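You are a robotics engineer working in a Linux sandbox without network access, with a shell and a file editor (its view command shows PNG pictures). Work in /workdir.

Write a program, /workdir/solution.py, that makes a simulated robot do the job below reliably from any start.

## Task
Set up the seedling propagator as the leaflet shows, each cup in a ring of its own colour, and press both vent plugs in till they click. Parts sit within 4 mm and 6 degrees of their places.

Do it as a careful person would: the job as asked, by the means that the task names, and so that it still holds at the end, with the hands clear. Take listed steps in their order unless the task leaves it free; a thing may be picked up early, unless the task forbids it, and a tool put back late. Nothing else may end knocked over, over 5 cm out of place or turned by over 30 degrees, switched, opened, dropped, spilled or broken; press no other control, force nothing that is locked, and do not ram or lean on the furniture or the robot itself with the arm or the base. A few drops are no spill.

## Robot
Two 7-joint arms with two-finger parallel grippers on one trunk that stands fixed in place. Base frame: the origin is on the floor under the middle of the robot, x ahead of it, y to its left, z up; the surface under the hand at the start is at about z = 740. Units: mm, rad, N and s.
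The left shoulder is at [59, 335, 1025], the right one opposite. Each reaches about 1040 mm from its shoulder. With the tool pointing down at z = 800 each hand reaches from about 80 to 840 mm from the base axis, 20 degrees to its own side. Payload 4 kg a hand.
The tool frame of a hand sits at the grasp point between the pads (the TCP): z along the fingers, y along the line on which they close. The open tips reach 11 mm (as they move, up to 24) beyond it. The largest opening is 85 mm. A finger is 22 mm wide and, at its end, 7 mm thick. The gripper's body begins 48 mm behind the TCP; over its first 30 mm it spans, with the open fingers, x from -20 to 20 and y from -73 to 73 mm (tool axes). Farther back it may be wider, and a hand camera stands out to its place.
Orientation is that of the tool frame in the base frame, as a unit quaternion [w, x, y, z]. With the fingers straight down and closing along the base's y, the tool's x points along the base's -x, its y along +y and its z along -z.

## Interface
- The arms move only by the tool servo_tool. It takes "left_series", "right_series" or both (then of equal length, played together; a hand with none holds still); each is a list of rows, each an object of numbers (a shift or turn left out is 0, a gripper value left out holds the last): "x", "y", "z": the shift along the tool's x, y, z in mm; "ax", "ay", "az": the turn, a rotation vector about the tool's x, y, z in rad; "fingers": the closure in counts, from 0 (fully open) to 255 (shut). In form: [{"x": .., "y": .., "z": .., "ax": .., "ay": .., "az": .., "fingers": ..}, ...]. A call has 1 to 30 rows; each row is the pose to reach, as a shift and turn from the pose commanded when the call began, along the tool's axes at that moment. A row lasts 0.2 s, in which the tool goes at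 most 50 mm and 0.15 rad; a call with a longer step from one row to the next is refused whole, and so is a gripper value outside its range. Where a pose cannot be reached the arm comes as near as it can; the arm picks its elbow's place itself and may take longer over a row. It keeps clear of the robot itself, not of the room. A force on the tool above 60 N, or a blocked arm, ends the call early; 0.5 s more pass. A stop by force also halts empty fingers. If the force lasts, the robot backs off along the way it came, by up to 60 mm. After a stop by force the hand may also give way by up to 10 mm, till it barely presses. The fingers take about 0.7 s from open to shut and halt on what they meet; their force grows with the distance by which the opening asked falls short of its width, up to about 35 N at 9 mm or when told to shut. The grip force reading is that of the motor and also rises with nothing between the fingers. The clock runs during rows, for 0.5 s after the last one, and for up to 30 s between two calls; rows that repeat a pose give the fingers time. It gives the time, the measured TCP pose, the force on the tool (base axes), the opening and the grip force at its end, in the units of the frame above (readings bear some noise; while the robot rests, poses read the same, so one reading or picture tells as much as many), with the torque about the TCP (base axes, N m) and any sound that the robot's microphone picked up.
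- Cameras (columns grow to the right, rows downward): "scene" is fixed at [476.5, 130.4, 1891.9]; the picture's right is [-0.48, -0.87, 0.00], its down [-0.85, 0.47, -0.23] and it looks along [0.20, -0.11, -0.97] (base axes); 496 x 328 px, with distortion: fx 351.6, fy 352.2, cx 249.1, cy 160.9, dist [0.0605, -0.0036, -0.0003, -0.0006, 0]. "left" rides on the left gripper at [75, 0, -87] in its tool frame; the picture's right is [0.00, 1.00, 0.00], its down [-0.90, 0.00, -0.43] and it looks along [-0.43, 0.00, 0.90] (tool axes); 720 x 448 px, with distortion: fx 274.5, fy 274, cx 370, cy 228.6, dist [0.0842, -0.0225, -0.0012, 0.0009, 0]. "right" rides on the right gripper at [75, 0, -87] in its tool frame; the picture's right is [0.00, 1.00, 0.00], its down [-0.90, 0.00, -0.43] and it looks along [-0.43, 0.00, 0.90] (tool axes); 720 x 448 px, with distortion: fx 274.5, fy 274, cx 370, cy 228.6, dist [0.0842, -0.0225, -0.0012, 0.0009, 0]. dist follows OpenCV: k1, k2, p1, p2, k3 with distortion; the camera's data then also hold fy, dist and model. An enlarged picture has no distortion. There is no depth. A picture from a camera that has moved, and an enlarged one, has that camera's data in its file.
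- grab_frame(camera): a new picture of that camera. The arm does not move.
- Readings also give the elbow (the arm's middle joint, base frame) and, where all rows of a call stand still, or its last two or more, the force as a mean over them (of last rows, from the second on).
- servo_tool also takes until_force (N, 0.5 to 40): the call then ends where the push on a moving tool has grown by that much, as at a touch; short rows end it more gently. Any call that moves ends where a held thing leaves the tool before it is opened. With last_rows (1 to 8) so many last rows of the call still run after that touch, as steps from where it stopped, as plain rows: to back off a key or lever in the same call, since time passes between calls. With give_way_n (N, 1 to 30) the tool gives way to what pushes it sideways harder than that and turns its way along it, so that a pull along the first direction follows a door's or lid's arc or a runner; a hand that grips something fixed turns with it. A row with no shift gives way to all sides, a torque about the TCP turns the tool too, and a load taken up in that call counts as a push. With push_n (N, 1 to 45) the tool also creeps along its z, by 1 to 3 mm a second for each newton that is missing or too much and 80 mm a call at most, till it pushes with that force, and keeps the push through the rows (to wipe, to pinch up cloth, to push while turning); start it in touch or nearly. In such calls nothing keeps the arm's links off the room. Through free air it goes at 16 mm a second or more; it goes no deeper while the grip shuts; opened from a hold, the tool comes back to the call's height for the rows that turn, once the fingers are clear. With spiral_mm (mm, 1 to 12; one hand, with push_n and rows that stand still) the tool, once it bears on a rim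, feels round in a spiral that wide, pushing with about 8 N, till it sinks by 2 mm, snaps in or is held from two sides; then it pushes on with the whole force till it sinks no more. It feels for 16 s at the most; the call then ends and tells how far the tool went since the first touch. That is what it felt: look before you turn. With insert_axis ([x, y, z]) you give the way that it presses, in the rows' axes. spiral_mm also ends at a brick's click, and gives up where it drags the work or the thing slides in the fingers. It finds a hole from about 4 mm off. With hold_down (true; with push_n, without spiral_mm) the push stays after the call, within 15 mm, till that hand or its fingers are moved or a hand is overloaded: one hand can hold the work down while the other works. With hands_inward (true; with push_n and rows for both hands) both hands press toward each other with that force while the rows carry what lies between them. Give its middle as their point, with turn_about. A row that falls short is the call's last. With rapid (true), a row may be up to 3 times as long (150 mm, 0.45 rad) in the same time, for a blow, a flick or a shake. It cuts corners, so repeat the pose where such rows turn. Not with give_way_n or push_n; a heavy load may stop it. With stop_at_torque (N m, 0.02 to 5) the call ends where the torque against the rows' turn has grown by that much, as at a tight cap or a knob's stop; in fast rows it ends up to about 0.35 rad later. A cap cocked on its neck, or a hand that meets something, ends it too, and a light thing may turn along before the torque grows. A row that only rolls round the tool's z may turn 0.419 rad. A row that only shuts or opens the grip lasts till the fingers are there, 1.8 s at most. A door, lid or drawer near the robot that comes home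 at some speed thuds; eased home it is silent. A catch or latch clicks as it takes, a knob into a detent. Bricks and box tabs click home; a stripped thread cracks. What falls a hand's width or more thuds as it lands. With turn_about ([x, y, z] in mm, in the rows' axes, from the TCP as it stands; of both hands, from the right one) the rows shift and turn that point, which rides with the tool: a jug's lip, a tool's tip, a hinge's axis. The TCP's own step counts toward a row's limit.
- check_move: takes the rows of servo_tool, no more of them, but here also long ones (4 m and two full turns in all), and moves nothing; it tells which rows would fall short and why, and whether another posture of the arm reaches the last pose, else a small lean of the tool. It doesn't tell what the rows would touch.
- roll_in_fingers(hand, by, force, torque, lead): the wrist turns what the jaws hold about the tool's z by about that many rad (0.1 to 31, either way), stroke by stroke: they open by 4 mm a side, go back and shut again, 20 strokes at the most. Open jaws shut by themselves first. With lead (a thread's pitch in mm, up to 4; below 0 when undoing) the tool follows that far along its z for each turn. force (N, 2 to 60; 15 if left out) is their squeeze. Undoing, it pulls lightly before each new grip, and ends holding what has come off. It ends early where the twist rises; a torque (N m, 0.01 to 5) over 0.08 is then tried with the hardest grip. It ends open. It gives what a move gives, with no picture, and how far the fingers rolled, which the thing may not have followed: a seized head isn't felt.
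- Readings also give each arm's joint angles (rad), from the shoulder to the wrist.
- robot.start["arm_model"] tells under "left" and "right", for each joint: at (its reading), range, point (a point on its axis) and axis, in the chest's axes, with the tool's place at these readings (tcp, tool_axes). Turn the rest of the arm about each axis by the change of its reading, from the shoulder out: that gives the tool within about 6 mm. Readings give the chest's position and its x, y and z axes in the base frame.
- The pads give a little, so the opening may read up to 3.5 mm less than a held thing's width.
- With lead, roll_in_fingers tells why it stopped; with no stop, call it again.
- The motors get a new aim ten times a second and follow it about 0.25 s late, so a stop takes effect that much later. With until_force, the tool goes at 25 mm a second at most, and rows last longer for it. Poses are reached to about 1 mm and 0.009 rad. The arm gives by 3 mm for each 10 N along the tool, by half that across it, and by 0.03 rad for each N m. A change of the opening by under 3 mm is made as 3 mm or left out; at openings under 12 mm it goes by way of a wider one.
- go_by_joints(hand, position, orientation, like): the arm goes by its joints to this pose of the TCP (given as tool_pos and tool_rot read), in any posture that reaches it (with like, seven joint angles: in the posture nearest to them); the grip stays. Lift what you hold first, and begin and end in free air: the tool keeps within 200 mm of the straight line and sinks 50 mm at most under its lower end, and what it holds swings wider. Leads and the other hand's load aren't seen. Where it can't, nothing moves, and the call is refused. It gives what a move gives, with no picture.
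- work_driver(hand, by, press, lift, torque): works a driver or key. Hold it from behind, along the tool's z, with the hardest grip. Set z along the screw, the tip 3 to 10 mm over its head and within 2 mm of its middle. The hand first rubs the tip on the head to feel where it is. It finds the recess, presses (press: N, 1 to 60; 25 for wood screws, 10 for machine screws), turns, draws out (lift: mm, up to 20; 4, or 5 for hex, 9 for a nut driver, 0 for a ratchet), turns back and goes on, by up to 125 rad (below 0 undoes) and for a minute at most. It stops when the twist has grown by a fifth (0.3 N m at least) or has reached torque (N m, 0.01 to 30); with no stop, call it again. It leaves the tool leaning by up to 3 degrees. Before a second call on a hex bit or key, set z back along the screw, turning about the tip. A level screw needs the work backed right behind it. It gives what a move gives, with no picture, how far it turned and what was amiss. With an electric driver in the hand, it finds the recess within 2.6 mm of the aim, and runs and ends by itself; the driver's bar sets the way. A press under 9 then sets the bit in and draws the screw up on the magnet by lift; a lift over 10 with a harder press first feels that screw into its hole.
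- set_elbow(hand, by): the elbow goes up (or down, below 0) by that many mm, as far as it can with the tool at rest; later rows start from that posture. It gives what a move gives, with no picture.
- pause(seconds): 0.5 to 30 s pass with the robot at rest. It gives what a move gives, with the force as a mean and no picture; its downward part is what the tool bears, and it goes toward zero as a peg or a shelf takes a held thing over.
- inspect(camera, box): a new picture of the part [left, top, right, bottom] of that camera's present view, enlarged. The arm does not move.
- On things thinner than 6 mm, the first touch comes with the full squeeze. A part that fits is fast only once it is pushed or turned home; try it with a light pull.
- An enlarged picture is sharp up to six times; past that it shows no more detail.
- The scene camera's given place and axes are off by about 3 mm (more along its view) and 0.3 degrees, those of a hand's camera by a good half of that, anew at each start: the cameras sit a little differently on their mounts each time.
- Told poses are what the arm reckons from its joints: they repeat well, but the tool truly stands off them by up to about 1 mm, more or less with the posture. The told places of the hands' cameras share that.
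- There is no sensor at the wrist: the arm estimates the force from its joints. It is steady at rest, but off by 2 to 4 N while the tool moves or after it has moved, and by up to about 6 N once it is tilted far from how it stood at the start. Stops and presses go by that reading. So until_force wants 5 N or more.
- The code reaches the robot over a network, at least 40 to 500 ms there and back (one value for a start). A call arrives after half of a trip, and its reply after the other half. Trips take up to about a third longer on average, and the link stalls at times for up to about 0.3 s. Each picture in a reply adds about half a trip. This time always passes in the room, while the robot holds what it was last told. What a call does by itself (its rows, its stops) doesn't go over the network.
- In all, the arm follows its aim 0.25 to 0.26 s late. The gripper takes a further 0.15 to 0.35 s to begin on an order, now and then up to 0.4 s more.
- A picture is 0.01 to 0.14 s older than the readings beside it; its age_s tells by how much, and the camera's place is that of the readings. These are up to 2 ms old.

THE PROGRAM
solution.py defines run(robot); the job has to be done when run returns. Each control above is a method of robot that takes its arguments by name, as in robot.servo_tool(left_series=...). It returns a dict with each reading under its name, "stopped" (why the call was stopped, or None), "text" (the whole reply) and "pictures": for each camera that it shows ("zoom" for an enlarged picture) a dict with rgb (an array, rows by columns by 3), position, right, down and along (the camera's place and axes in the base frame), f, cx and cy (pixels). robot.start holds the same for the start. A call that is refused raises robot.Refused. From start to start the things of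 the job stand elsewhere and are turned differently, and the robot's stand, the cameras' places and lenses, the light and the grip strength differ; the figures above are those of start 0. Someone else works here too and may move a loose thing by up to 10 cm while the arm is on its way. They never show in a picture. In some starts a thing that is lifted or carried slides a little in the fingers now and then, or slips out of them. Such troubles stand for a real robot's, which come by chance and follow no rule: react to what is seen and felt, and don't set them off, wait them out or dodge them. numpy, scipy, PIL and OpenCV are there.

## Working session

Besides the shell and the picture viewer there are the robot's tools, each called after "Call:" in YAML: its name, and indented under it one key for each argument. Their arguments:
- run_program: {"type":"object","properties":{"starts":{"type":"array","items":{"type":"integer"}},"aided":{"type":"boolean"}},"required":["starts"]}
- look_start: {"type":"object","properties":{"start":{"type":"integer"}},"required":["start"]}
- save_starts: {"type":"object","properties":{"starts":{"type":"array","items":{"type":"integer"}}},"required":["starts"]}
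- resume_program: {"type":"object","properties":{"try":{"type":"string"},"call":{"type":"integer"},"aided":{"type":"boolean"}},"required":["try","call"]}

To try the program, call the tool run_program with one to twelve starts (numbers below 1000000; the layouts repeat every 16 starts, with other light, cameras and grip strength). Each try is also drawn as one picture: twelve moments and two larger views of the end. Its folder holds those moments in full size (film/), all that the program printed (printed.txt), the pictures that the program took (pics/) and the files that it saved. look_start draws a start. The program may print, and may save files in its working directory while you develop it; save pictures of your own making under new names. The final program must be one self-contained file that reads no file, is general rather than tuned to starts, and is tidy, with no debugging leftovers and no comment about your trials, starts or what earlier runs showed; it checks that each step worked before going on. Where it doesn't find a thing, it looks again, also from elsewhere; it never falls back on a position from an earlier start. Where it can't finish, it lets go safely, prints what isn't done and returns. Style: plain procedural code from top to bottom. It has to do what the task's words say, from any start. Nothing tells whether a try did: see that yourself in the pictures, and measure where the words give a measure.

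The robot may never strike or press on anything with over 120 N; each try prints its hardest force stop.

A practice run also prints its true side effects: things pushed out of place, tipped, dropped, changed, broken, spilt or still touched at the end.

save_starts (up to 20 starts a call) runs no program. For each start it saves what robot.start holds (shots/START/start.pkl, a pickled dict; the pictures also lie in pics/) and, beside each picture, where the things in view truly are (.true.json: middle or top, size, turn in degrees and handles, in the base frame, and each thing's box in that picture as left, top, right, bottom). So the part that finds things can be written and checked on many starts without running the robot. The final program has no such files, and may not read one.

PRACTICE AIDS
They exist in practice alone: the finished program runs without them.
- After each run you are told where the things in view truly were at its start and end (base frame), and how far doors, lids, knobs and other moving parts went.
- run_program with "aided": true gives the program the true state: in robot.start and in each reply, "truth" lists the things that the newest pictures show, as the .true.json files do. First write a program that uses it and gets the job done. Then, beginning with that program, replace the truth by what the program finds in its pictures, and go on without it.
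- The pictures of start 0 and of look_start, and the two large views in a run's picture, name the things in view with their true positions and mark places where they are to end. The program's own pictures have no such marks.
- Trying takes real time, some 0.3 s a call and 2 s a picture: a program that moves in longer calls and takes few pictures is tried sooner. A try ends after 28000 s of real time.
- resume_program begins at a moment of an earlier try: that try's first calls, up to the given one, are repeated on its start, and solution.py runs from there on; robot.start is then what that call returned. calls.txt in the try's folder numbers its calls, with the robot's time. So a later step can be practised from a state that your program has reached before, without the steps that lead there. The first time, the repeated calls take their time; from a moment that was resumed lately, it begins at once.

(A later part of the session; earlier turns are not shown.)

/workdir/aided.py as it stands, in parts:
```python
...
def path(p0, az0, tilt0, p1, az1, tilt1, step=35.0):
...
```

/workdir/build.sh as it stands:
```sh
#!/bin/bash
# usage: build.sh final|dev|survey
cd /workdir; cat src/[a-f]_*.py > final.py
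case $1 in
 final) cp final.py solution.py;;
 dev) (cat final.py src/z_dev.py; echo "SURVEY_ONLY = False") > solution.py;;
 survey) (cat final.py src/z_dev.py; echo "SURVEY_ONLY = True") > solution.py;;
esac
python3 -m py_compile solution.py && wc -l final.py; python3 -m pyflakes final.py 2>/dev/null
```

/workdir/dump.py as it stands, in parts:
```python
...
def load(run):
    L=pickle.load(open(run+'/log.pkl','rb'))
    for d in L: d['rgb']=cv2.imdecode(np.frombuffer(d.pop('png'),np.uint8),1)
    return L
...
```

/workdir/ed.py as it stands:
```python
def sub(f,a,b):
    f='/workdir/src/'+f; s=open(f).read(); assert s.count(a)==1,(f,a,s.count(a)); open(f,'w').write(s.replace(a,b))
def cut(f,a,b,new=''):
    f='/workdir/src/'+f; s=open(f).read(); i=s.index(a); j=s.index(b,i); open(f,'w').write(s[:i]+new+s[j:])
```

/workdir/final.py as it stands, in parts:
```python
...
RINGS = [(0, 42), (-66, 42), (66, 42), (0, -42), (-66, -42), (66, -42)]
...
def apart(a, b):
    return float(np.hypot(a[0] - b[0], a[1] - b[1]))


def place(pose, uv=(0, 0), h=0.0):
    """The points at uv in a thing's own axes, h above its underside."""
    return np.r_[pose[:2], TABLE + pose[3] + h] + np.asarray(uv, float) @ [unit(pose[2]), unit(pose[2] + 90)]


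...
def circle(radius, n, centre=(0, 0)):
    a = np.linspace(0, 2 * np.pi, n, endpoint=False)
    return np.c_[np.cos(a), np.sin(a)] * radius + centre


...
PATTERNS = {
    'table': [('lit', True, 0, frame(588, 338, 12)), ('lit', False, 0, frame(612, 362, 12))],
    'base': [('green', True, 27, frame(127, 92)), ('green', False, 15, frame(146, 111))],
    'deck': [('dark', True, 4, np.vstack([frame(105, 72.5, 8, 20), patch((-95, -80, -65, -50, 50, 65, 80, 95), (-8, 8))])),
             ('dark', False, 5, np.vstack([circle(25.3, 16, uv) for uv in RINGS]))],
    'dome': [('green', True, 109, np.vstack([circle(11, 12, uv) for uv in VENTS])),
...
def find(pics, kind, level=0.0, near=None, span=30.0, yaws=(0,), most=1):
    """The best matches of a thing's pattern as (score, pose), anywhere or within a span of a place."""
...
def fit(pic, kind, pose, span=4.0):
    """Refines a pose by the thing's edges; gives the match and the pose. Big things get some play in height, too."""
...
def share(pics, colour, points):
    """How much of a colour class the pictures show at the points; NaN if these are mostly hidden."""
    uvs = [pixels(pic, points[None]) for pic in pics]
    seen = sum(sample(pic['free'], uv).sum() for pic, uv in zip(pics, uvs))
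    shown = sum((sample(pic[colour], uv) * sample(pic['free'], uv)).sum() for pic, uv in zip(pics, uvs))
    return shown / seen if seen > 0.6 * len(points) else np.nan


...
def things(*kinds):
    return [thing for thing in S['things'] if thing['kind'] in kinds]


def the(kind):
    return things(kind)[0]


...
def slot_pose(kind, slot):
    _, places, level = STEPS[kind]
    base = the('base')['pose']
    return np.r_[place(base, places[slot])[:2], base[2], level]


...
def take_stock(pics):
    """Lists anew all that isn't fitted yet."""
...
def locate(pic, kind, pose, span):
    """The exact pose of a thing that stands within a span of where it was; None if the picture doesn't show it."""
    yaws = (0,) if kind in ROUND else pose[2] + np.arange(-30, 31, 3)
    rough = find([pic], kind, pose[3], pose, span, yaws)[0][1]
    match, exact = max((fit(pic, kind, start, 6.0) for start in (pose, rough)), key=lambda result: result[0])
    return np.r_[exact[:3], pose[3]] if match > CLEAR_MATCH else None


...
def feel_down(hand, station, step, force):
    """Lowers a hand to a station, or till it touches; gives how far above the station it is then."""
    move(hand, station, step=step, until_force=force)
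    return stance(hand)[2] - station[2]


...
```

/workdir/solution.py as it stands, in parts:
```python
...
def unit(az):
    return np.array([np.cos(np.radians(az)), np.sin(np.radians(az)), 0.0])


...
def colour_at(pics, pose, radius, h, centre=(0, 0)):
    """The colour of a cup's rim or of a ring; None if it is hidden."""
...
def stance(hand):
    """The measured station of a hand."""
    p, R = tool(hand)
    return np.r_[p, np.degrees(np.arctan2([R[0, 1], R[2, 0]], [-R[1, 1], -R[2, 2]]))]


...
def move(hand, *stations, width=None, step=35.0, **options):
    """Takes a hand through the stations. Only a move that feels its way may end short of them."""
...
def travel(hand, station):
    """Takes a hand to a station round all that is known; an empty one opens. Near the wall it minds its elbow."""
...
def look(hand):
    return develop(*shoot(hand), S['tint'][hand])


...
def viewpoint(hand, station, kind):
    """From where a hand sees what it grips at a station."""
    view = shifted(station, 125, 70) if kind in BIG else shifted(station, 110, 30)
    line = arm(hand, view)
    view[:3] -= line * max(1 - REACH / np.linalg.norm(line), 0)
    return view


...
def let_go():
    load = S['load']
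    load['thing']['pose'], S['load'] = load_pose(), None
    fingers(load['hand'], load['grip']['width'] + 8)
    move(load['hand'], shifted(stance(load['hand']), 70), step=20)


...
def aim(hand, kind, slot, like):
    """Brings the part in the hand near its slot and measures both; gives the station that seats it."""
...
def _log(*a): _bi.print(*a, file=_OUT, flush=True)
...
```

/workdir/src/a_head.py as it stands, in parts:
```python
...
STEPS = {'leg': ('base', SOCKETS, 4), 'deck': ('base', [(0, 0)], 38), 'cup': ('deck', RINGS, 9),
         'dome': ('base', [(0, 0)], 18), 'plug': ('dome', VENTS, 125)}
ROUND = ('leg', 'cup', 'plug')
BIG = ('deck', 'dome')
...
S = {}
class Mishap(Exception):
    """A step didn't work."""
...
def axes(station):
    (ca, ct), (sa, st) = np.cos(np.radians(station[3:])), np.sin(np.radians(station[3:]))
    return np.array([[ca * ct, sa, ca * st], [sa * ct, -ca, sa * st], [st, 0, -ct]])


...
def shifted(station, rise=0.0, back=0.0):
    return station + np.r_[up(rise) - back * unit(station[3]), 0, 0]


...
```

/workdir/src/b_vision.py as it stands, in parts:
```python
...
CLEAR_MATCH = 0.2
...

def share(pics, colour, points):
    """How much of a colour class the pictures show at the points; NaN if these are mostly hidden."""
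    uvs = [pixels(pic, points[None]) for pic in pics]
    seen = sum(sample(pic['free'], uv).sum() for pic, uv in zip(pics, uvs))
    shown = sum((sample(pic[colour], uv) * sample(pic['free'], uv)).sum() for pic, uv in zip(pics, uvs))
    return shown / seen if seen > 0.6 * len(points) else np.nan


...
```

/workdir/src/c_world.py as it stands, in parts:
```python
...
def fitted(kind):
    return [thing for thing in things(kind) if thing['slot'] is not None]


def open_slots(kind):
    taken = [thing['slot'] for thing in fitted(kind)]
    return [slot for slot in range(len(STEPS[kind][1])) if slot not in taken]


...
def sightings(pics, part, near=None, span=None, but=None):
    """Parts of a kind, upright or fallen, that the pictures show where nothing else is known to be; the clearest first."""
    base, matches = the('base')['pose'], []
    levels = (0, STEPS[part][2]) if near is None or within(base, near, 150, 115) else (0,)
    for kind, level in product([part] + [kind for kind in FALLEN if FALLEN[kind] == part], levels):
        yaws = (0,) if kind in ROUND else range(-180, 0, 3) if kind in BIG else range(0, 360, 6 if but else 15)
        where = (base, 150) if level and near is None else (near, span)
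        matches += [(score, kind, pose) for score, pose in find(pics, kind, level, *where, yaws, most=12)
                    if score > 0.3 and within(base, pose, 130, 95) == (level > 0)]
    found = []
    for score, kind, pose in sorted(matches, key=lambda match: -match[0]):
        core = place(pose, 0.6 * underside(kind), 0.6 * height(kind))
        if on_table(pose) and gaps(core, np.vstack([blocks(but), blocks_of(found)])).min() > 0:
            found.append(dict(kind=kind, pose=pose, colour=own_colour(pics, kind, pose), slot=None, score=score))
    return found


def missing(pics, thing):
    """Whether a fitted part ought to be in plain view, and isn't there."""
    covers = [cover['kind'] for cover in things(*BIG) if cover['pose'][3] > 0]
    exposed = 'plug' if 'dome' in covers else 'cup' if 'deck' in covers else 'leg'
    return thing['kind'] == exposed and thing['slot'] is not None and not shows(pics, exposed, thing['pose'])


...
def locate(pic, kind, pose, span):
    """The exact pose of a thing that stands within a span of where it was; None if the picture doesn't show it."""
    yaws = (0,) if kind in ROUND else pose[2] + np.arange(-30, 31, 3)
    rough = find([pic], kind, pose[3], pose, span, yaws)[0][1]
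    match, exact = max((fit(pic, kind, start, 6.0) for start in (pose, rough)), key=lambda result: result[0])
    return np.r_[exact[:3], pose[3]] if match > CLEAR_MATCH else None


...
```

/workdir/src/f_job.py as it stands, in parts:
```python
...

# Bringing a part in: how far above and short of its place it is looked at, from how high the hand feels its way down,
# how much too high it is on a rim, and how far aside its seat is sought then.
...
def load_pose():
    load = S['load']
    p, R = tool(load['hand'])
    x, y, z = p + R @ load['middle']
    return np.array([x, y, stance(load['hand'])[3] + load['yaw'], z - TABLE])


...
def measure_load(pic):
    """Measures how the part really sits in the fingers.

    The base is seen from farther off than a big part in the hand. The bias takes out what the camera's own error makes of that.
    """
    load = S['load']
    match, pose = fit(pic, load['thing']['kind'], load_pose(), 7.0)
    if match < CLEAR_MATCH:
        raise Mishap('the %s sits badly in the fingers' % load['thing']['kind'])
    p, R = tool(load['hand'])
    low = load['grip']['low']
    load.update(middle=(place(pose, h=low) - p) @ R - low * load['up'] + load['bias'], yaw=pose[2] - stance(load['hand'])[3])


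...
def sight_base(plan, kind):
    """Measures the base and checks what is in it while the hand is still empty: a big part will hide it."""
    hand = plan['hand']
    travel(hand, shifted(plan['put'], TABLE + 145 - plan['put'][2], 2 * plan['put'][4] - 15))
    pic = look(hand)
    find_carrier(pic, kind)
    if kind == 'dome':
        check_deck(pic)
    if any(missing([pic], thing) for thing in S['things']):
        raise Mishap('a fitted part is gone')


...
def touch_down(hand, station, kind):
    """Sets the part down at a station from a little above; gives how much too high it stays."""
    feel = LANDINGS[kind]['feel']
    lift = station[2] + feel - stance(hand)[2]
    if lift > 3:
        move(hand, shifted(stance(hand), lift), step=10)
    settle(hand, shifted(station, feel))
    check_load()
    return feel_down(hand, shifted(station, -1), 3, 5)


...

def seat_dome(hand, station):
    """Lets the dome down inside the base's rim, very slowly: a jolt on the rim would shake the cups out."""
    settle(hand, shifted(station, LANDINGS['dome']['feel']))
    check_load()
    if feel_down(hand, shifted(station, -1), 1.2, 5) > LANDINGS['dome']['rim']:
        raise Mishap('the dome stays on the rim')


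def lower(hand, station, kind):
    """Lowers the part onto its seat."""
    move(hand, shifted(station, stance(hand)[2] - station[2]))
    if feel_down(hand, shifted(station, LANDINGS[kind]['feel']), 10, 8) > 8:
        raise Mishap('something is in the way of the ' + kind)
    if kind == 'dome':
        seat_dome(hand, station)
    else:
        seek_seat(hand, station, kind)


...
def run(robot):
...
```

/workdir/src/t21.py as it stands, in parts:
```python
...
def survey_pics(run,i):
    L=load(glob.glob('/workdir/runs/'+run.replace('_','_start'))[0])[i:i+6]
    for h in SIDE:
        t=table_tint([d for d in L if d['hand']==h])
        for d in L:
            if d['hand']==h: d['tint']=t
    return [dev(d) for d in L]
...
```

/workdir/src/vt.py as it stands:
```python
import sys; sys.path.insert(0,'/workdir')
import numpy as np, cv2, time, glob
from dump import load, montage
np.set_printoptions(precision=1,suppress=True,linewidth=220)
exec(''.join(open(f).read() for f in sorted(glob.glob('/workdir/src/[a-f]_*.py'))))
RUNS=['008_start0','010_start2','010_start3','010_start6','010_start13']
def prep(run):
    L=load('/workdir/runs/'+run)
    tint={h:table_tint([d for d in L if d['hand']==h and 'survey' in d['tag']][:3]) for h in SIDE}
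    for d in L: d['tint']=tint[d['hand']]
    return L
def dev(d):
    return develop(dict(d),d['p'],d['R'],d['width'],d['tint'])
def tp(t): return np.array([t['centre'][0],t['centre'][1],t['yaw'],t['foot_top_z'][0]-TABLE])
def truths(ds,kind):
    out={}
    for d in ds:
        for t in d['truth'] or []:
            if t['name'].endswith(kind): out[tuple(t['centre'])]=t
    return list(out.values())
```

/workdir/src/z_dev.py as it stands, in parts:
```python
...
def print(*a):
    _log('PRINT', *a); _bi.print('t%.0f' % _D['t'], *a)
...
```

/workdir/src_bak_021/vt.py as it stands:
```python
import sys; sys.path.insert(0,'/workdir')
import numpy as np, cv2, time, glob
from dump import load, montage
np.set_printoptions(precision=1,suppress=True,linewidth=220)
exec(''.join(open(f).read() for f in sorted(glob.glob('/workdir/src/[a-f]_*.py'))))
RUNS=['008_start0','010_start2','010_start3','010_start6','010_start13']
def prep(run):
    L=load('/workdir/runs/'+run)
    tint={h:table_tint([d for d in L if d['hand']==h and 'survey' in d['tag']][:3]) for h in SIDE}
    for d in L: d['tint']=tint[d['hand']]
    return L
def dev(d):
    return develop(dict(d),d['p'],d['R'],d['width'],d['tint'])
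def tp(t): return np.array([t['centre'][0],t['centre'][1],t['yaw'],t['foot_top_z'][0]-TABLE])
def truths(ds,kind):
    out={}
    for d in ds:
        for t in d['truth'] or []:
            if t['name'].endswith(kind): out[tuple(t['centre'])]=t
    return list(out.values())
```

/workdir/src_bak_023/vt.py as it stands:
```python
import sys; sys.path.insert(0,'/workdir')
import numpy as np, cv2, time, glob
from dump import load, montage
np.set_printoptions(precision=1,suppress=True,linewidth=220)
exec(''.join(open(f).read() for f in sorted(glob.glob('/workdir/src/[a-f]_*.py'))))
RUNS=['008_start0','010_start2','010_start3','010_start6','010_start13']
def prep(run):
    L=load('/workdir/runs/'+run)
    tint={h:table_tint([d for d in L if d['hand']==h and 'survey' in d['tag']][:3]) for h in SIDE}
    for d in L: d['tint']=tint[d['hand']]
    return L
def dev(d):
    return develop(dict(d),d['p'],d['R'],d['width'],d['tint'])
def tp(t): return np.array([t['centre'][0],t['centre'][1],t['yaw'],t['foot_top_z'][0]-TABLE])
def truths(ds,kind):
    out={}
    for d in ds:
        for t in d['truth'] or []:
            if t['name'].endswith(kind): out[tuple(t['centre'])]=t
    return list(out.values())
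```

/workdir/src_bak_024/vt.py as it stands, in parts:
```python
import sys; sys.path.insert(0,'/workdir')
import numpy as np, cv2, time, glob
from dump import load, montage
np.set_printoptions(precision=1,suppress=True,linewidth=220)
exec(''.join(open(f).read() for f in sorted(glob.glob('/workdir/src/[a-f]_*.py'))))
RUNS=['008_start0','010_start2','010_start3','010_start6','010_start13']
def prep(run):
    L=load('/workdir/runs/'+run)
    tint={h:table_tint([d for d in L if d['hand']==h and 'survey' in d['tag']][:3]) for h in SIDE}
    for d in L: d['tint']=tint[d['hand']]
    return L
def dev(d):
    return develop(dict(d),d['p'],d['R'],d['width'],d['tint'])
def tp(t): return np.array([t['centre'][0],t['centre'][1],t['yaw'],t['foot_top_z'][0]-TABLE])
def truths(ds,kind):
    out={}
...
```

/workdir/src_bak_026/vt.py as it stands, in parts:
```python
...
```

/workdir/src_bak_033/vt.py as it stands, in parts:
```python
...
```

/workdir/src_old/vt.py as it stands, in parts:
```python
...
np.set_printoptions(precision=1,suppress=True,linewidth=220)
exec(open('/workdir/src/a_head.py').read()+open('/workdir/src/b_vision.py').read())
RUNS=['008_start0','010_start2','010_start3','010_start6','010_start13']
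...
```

```bash
cd /workdir; cat > src/t44.py <<'E'
exec(open('/workdir/src/vt.py').read())
import sys,re
from multiprocessing import Pool
def work(run):
    try: L=load(run)
    except Exception: return []
    out=[]
    m=re.search(r"lens \{(.*?)\}",open(run+'/log.txt').read()); lens=eval('{'+m[1]+'}') if m else {}
    for i,d in enumerate(L):
        if d['tag'].startswith('sight_base') and d['tag'].endswith('dome') and d['truth']:
            s=lens.get(d['hand'][0],1); d=dict(d,f=d['f']*s,fy=d['fy']*s); pic=dev(d)
            tb=truths([d],'base')
            if not tb: continue
            tb=tp(tb[0]); tb[3]=0; base=locate(pic,'base',tb,25); cups=[tp(t) for t in truths([d],'cup')]
            if base is None: continue
            for k,uv in enumerate(RINGS):
                g=np.r_[place(base,uv)[:2],0,9]
                c=min(cups,key=lambda c:apart(c,g)); ok=apart(c,g)<6 and c[3]<12
                m,q=fit(pic,'cup',g,4.0); sc=find([pic],'cup',9,g,5)[0][0]
                rim=share([pic],'free',place(g,circle(22,16),47))
                out.append((ok,round(m,2),round(sc,2),run[-12:],i,k,int(d['tilt']),round(apart(q,g),1),round(float(share([pic],'plant',place(g,PATTERNS['cup'][0][3],45))),2)))
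    return out
if __name__=='__main__':
    R=sum(Pool(2).map(work,sorted(g for a in sys.argv[1:] for g in glob.glob('/workdir/runs/%s_*'%a))),[])
    P=[r for r in R if r[0]]; N=[r for r in R if not r[0] and '127' not in r[3]]
    print(len(P),len(N))
    for key in (1,2):
        print('pos lowest',*sorted(P,key=lambda r:r[key])[:8],sep='\n')
        print('neg highest',*sorted(N,key=lambda r:-r[key])[:5],sep='\n')
E
time OMP_NUM_THREADS=1 timeout 560 python3 src/t44.py 033 032 026 025 024 | cut -c1-200 | head -40
```

```text
323 11
pos lowest
(np.True_, 0.36, 0.7, '032_start127', 99, 4, 34, 4.2, 0.91)
(np.True_, 0.36, 0.83, '033_start134', 98, 1, 64, 2.7, 0.88)
(np.True_, 0.36, 0.83, '033_start134', 172, 1, 65, 3.3, 0.89)
(np.True_, 0.37, 0.73, '/024_start92', 51, 1, 54, 1.8, 0.85)
(np.True_, 0.38, 0.84, '033_start134', 98, 5, 64, 2.2, 1.0)
(np.True_, 0.39, 0.74, '033_start134', 172, 0, 65, 2.8, 0.83)
(np.True_, 0.39, 0.84, '033_start134', 172, 5, 65, 2.5, 0.99)
(np.True_, 0.4, 0.79, '/024_start87', 55, 1, 49, 0.6, 0.93)
neg highest
(False, 0.42, 0.37, '033_start134', 88, 2, 34, 7.4, 0.68)
(False, 0.42, 0.35, '033_start134', 120, 2, 34, 7.2, 0.64)
(False, 0.42, 0.36, '033_start134', 132, 2, 34, 7.4, 0.63)
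(False, 0.4, 0.43, '033_start134', 162, 2, 35, 7.5, 0.57)
(False, 0.35, 0.42, '033_start134', 142, 2, 34, 5.5, 0.66)
pos lowest
(np.True_, 0.42, 0.62, '033_start134', 184, 0, 49, 3.1, 0.88)
(np.True_, 0.52, 0.65, '033_start297', 66, 2, 39, 0.2, 1.0)
(np.True_, 0.49, 0.66, '033_start297', 91, 4, 54, 3.3, 1.0)
(np.True_, 0.46, 0.67, '033_start134', 152, 0, 49, 3.0, 0.92)
(np.True_, 0.46, 0.68, '033_start134', 162, 0, 35, 2.7, 0.95)
(np.True_, 0.52, 0.69, '033_start297', 81, 2, 39, 0.3, 1.0)
(np.True_, 0.36, 0.7, '032_start127', 99, 4, 34, 4.2, 0.91)
(np.True_, 0.45, 0.72, '026_start140', 87, 4, 54, 2.8, 0.95)
neg highest
(False, 0.4, 0.43, '033_start134', 162, 2, 35, 7.5, 0.57)
(False, 0.35, 0.42, '033_start134', 142, 2, 34, 5.5, 0.66)
(False, 0.42, 0.37, '033_start134', 88, 2, 34, 7.4, 0.68)
(False, 0.42, 0.36, '033_start134', 132, 2, 34, 7.4, 0.63)
(False, 0.24, 0.35, '033_start134', 110, 2, 49, 4.6, 0.5)
real	0m25.175s
user	0m42.935s
sys	0m3.450s
```

```bash
cd /workdir; python3 - <<'E'
import sys; sys.path.insert(0,'/workdir/src'); sys.path.insert(0,'/workdir')
from ed import *
cut('f_job.py',"def seat_dome(","def lower(",'''def seat_dome(hand, station):
    """Sets the dome down inside the base's rim. Where it catches it swings toward that side, and is tried the other way.

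    One that gets part of the way in has tipped in the fingers, and has to be gripped anew.
    """
    landing = LANDINGS['dome']
    for _ in range(3):
        excess = touch_down(hand, station, 'dome')
        if excess < landing['rim']:
            return
        if excess < 2 * landing['rim']:
            break
        swing = load_pose()[:2] - (station[:3] + axes(station) @ S['load']['middle'])[:2]
        station = station - np.r_[swing / np.linalg.norm(swing), 0, 0, 0] * landing['seek']
    raise Mishap('the dome stays on the rim')


''')
cut('f_job.py',"# Bringing a part in","HOLES =","""# Bringing a part in: how far above and short of its place it is looked at, from how high and in what steps the hand
# feels its way down, how much too high it is on a rim, and how far aside its seat is sought then.
LANDINGS = {
    'leg': dict(rise=50, back=52, feel=12, step=3.0, rim=3.2, seek=1.8),
    'deck': dict(rise=30, back=60, feel=18, step=3.0, rim=6.5, seek=2.5),
    'cup': dict(rise=95, back=55, feel=40, step=3.0, rim=9.5, seek=4.0),
    'dome': dict(rise=90, back=0, feel=26, step=1.2, rim=4.8, seek=1.8),
    'plug': dict(rise=30, back=40, feel=12, step=3.0, rim=6.0, seek=2.0),
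}
""")
sub('f_job.py',"return feel_down(hand, shifted(station, -1), 3, 5)","return feel_down(hand, shifted(station, -1), LANDINGS[kind]['step'], 5)")
sub('f_job.py',"""    match, pose = fit(pic, load['thing']['kind'], load_pose(), 7.0)
    if match < CLEAR_MATCH:
        raise Mishap('the %s sits badly in the fingers' % load['thing']['kind'])
""","""    kind = load['thing']['kind']
    starts = [load_pose() - (0, 0, 0, slip) for slip in ((0, 5, 10) if kind in BIG else (0,))]
    match, pose = best_fit(pic, kind, starts, 7.0)
    if match < CLEAR_MATCH:
        raise Mishap('the %s sits badly in the fingers' % kind)
""")
sub('c_world.py',"max((fit(pic, kind, start, 6.0) for start in (pose, rough)), key=lambda result: result[0])","best_fit(pic, kind, (pose, rough), 6.0)")
sub('b_vision.py',"def share(",'''def best_fit(pic, kind, poses, span):
    return max((fit(pic, kind, pose, span) for pose in poses), key=lambda result: result[0])


def share(''')
sub('f_job.py',"""    if any(missing([pic], thing) for thing in S['things']):
        raise Mishap('a fitted part is gone')
""","""    before = 'cup' if kind == 'dome' else 'leg'
    for thing in fitted(before):
        pose = thing['pose']
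        if missing([pic], thing) or before == 'cup' and find([pic], 'cup', pose[3], pose, 5)[0][0] < 0.5:
            thing['slot'] = None
    if open_slots(before):
        raise Mishap('a %s is out of its place' % before)
""")
sub('c_world.py',"    levels = (0, STEPS[part][2]) if near","    levels = (0, *LEVELS[part]) if near")
sub('a_head.py',"ROUND = (","""# The heights at which a loose part may be inside the base: that of its place; a cup may also stand on the deck.
LEVELS = {**{part: (level,) for part, (_, _, level) in STEPS.items()}, 'cup': (9, 42)}
ROUND = (""")
E
cat src/t21.py | head -30; grep -n "pic .* survey" runs/033_start134/log.txt | awk '{print $4}' | tr '\n' ' '
```

```text
exec(open('/workdir/src/vt.py').read())
def survey_pics(run,i):
    L=load(glob.glob('/workdir/runs/'+run.replace('_','_start'))[0])[i:i+6]
    for h in SIDE:
        t=table_tint([d for d in L if d['hand']==h])
        for d in L:
            if d['hand']==h: d['tint']=t
    return [dev(d) for d in L]
if __name__=='__main__':
    rows=[]
    for run,i in (('020_58',25),('020_52',26),('020_55',24),('020_51',25)):
        pics=survey_pics(run,i)
        for p in pics:
            a,b,l=(log_colours(p)-np.r_[p['tint'],0].astype(np.float32)).transpose(2,0,1)
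            p['warm']=ramp(a,0.08,0.2)
        xs,ys=np.arange(850,480,-1.25),np.arange(520,-560,-1.25)
        pv=lambda c,h: plan_view(pics,c,h,xs,ys)[0]
        rows.append(np.hstack([np.dstack([pv('grey',20),pv('plant',28),pv('warm',20)]),np.dstack([pv('metal',8)]*3)]))
    cv2.imwrite('pics/m0.png',(np.vstack(rows)*255).astype(np.uint8))
0 1 2 3 4 5 62 63 64 65 66 67 72 73 74 75 76 77 82 83 84 85 86 87 92 93 94 95 96 97 104 105 106 107 108 109 114 115 116 117 118 119 124 125 126 127 128 129 136 137 138 139 140 141 146 147 148 149 150 151 156 157 158 159 160 161 166 167 168 169 170 171 178 179 180 181 182 183 188 189 190 191 192 193 
```

```bash
cd /workdir; cat > src/t45.py <<'E'
exec(open('/workdir/src/t21.py').read().split("if __name__")[0])
from multiprocessing import Pool
def work(a):
    run,i,mode=a
    pics=survey_pics(run,i); S['things']=[]; S['empty']=[]; take_stock(pics); S['things']=things('table','leaflet','base')
    base=the('base')['pose']
    for kind in ('leg','deck','cup'):
        for slot in range(len(STEPS[kind][1])):
            if mode=='cup2' and kind=='cup' and slot==2 or mode=='deck' and kind!='leg': continue
            S['things'].append(dict(kind=kind,pose=slot_pose(kind,slot),slot=slot,colour=None))
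    t0=time.process_time(); take_stock(pics); np.set_printoptions(precision=0)
    return '%s %.1fs\n  '%(a,time.process_time()-t0)+'; '.join('%s %s %s %.2f'%(t.get('colour') or '',t['kind'],t['pose'],t.get('score',0)) for t in S['things'][3:] if t['slot'] is None)+'\n  true '+' '.join(str(tp(t)[[0,1,3]]) for t in truths(pics[-1:]+pics[2:3],'cup') if mode=='deck' or tp(t)[3]>20)
if __name__=='__main__':
    for l in Pool(2).imap(work,[('033_134',72,'cup2'),('033_134',82,'cup2'),('033_134',92,'cup2'),('033_134',62,'deck'),('032_127',93,'deck')]): print(l,flush=True)
E
OMP_NUM_THREADS=1 timeout 500 python3 src/t45.py | cut -c1-600
```

```text
('033_134', 72, 'cup2') 18.0s
   dome [650. -60. -87.   0.] 0.36; yellow cup [ 810. -202.    0.   42.] 0.77;  plug [ 648. -215.    0.    0.] 0.98
  true [ 803. -201.   43.]
('033_134', 82, 'cup2') 17.5s
   dome [ 812. -238.  -93.   18.] 0.39;  plug [638. -52.   0.   0.] 0.97;  plug [ 648. -212.    0.    0.] 0.94
  true [ 802. -195.   43.]
('033_134', 92, 'cup2') 17.3s
  yellow cup [ 808. -195.    0.   42.] 0.67;  plug [638. -52.   0.   0.] 0.97;  plug [ 648. -212.    0.    0.] 0.95
  true [ 802. -195.   43.]
('033_134', 62, 'deck') 19.8s
   deck [ 775. -150.  -90.   38.] 0.80;  dome [ 660. -135.  -87.    0.] 0.33; white cup [ 818. -148.    0.    9.] 0.81; red cup [820. -85.   0.   9.] 0.76; yellow cup [ 818. -215.    0.    9.] 0.76
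  true [816. -82.   9.] [ 815. -147.    9.] [ 815. -215.    9.] [732. -81.   9.] [ 731. -147.    9.] [ 731. -213.    9.]
('032_127', 93, 'deck') 20.1s
   deck [760. -40. -96.  38.] 0.74; white cup [720. -40.   0.   9.] 0.84; white cup [808. -45.   0.   9.] 0.84; red cup [ 718. -105.    0.    9.] 0.83; red cup [810.  22.   0.   9.] 0.78; yellow cup [ 800. -110.    0.    9.] 0.77; yellow cup [720.  25.   0.  42.] 0.65;  plug [ 598. -215.    0.    0.] 0.86;  plug [540. 255.   0.   0.] 0.85
  true [ 715. -103.    4.] [804. -44.   4.] [ 799. -110.    4.] [724.  27.   7.] [720. -39.   3.] [808.  23.   6.]
```

```bash
cd /workdir; sed -i 's/    t0=time.process_time(); take_stock(pics)/    pics=survey_pics(run,i); t0=time.process_time(); take_stock(pics)/' src/t45.py; OMP_NUM_THREADS=1 timeout 500 python3 src/t45.py | cut -c1-600
```

```text
('033_134', 72, 'cup2') 13.8s
   dome [692. 160. -75.   0.] 1.00; yellow cup [ 810. -202.    0.   42.] 0.77;  plug [638. -52.   0.   0.] 0.95;  plug [ 648. -212.    0.    0.] 0.95
  true [ 803. -201.   43.]
('033_134', 82, 'cup2') 13.8s
   dome [692. 160. -75.   0.] 0.99; yellow cup [ 808. -198.    0.   42.] 0.74;  plug [638. -52.   0.   0.] 0.97;  plug [ 648. -212.    0.    0.] 0.94
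  true [ 802. -195.   43.]
('033_134', 92, 'cup2') 19.8s
   dome [692. 160. -75.   0.] 1.00; yellow cup [ 808. -195.    0.   42.] 0.67;  plug [638. -52.   0.   0.] 0.97;  plug [ 648. -212.    0.    0.] 0.95
  true [ 802. -195.   43.]
('033_134', 62, 'deck') 23.2s
   deck [ 775. -150.  -90.   38.] 0.80;  dome [692. 162. -75.   0.] 0.97; white cup [ 732. -148.    0.    9.] 0.83; red cup [ 735. -212.    0.    9.] 0.81; white cup [ 818. -148.    0.    9.] 0.81; yellow cup [735. -85.   0.   9.] 0.79; red cup [820. -85.   0.   9.] 0.76; yellow cup [ 818. -215.    0.    9.] 0.76;  plug [ 648. -212.    0.    0.] 0.93;  plug [638. -52.   0.   0.] 0.92
  true [816. -82.   9.] [ 815. -147.    9.] [ 815. -215.    9.] [732. -81.   9.] [ 731. -147.    9.] [ 731. -213.    9.]
('032_127', 93, 'deck') 23.1s
   deck [760. -40. -96.  38.] 0.74;  dome [818. 305. -90.   0.] 0.92; white cup [720. -40.   0.   9.] 0.84; white cup [808. -45.   0.   9.] 0.84; red cup [ 718. -105.    0.    9.] 0.83; red cup [810.  22.   0.   9.] 0.78; yellow cup [ 800. -110.    0.    9.] 0.77; yellow cup [720.  25.   0.  42.] 0.65;  plug [ 598. -215.    0.    0.] 0.86;  plug [540. 255.   0.   0.] 0.85
  true [ 715. -103.    4.] [804. -44.   4.] [ 799. -110.    4.] [724.  27.   7.] [720. -39.   3.] [808.  23.   6.]
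```

```bash
cd /workdir; cat > src/x_mess.py <<'E'
_install = install
def install(thing, slot, plan):
    hand, kind = plan['hand'], thing['kind']; h = int(abs(S['robot'].start['left_tool_pos'][0]) * 10 + abs(S['robot'].start['right_tool_pos'][1]) * 10)
    if kind == 'deck' and not _D.get('B') and h % 2:
        _D['B'] = True; _log('MESS deck'); print('MESS deck')
        station = aim(hand, kind, slot, plan['put']) + np.r_[5, 6, 0, 3, 0]
        move(hand, shifted(station, stance(hand)[2] - station[2])); feel_down(hand, shifted(station, 20), 10, 8); feel_down(hand, station, 2, 5); let_go()
        travel(hand, viewpoint(hand, station, kind)); pic = look(hand); pose = locate(pic, kind, slot_pose(kind, slot), 20)
        S['rings'] = [colour_at([pic], pose, 25.3, 6, uv) for uv in RINGS]
        thing.update(slot=slot, pose=slot_pose(kind, slot)); return
    if kind == 'cup' and len(open_slots('cup')) == 1 and not _D.get('A'):
        _D['A'] = True; _log('MESS cup'); print('MESS cup')
        station = aim(hand, kind, slot, plan['put'])
        g = slot_pose(kind, slot); b = the('base')['pose']; u, v = RINGS[slot]
        d = place(b, (u + 14 * np.sign(u), v - 26 * np.sign(v)) if u else (u + 18, v + 14 * np.sign(v)))[:2] - g[:2]
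        station = shifted(station, 33) + np.r_[d, 0, 0, 0]
        move(hand, shifted(station, stance(hand)[2] - station[2])); feel_down(hand, shifted(station, 12), 10, 8); feel_down(hand, shifted(station, -1), 2, 5); let_go()
        thing.update(slot=slot, pose=slot_pose(kind, slot)); return
    _install(thing, slot, plan)
_seat_dome = seat_dome
def seat_dome(hand, station):
    if not _D.get('C'):
        _D['C'] = True; h = int(abs(S['robot'].start['left_tool_pos'][1]) * 10); off = 3 * unit(45 * (h % 8)); print('MESS dome', off)
        station = station + np.r_[off, 0, 0]
    _seat_dome(hand, station)
E
./build.sh dev; cat src/x_mess.py >> solution.py; python3 -m py_compile solution.py
```

```text
1287 final.py
```

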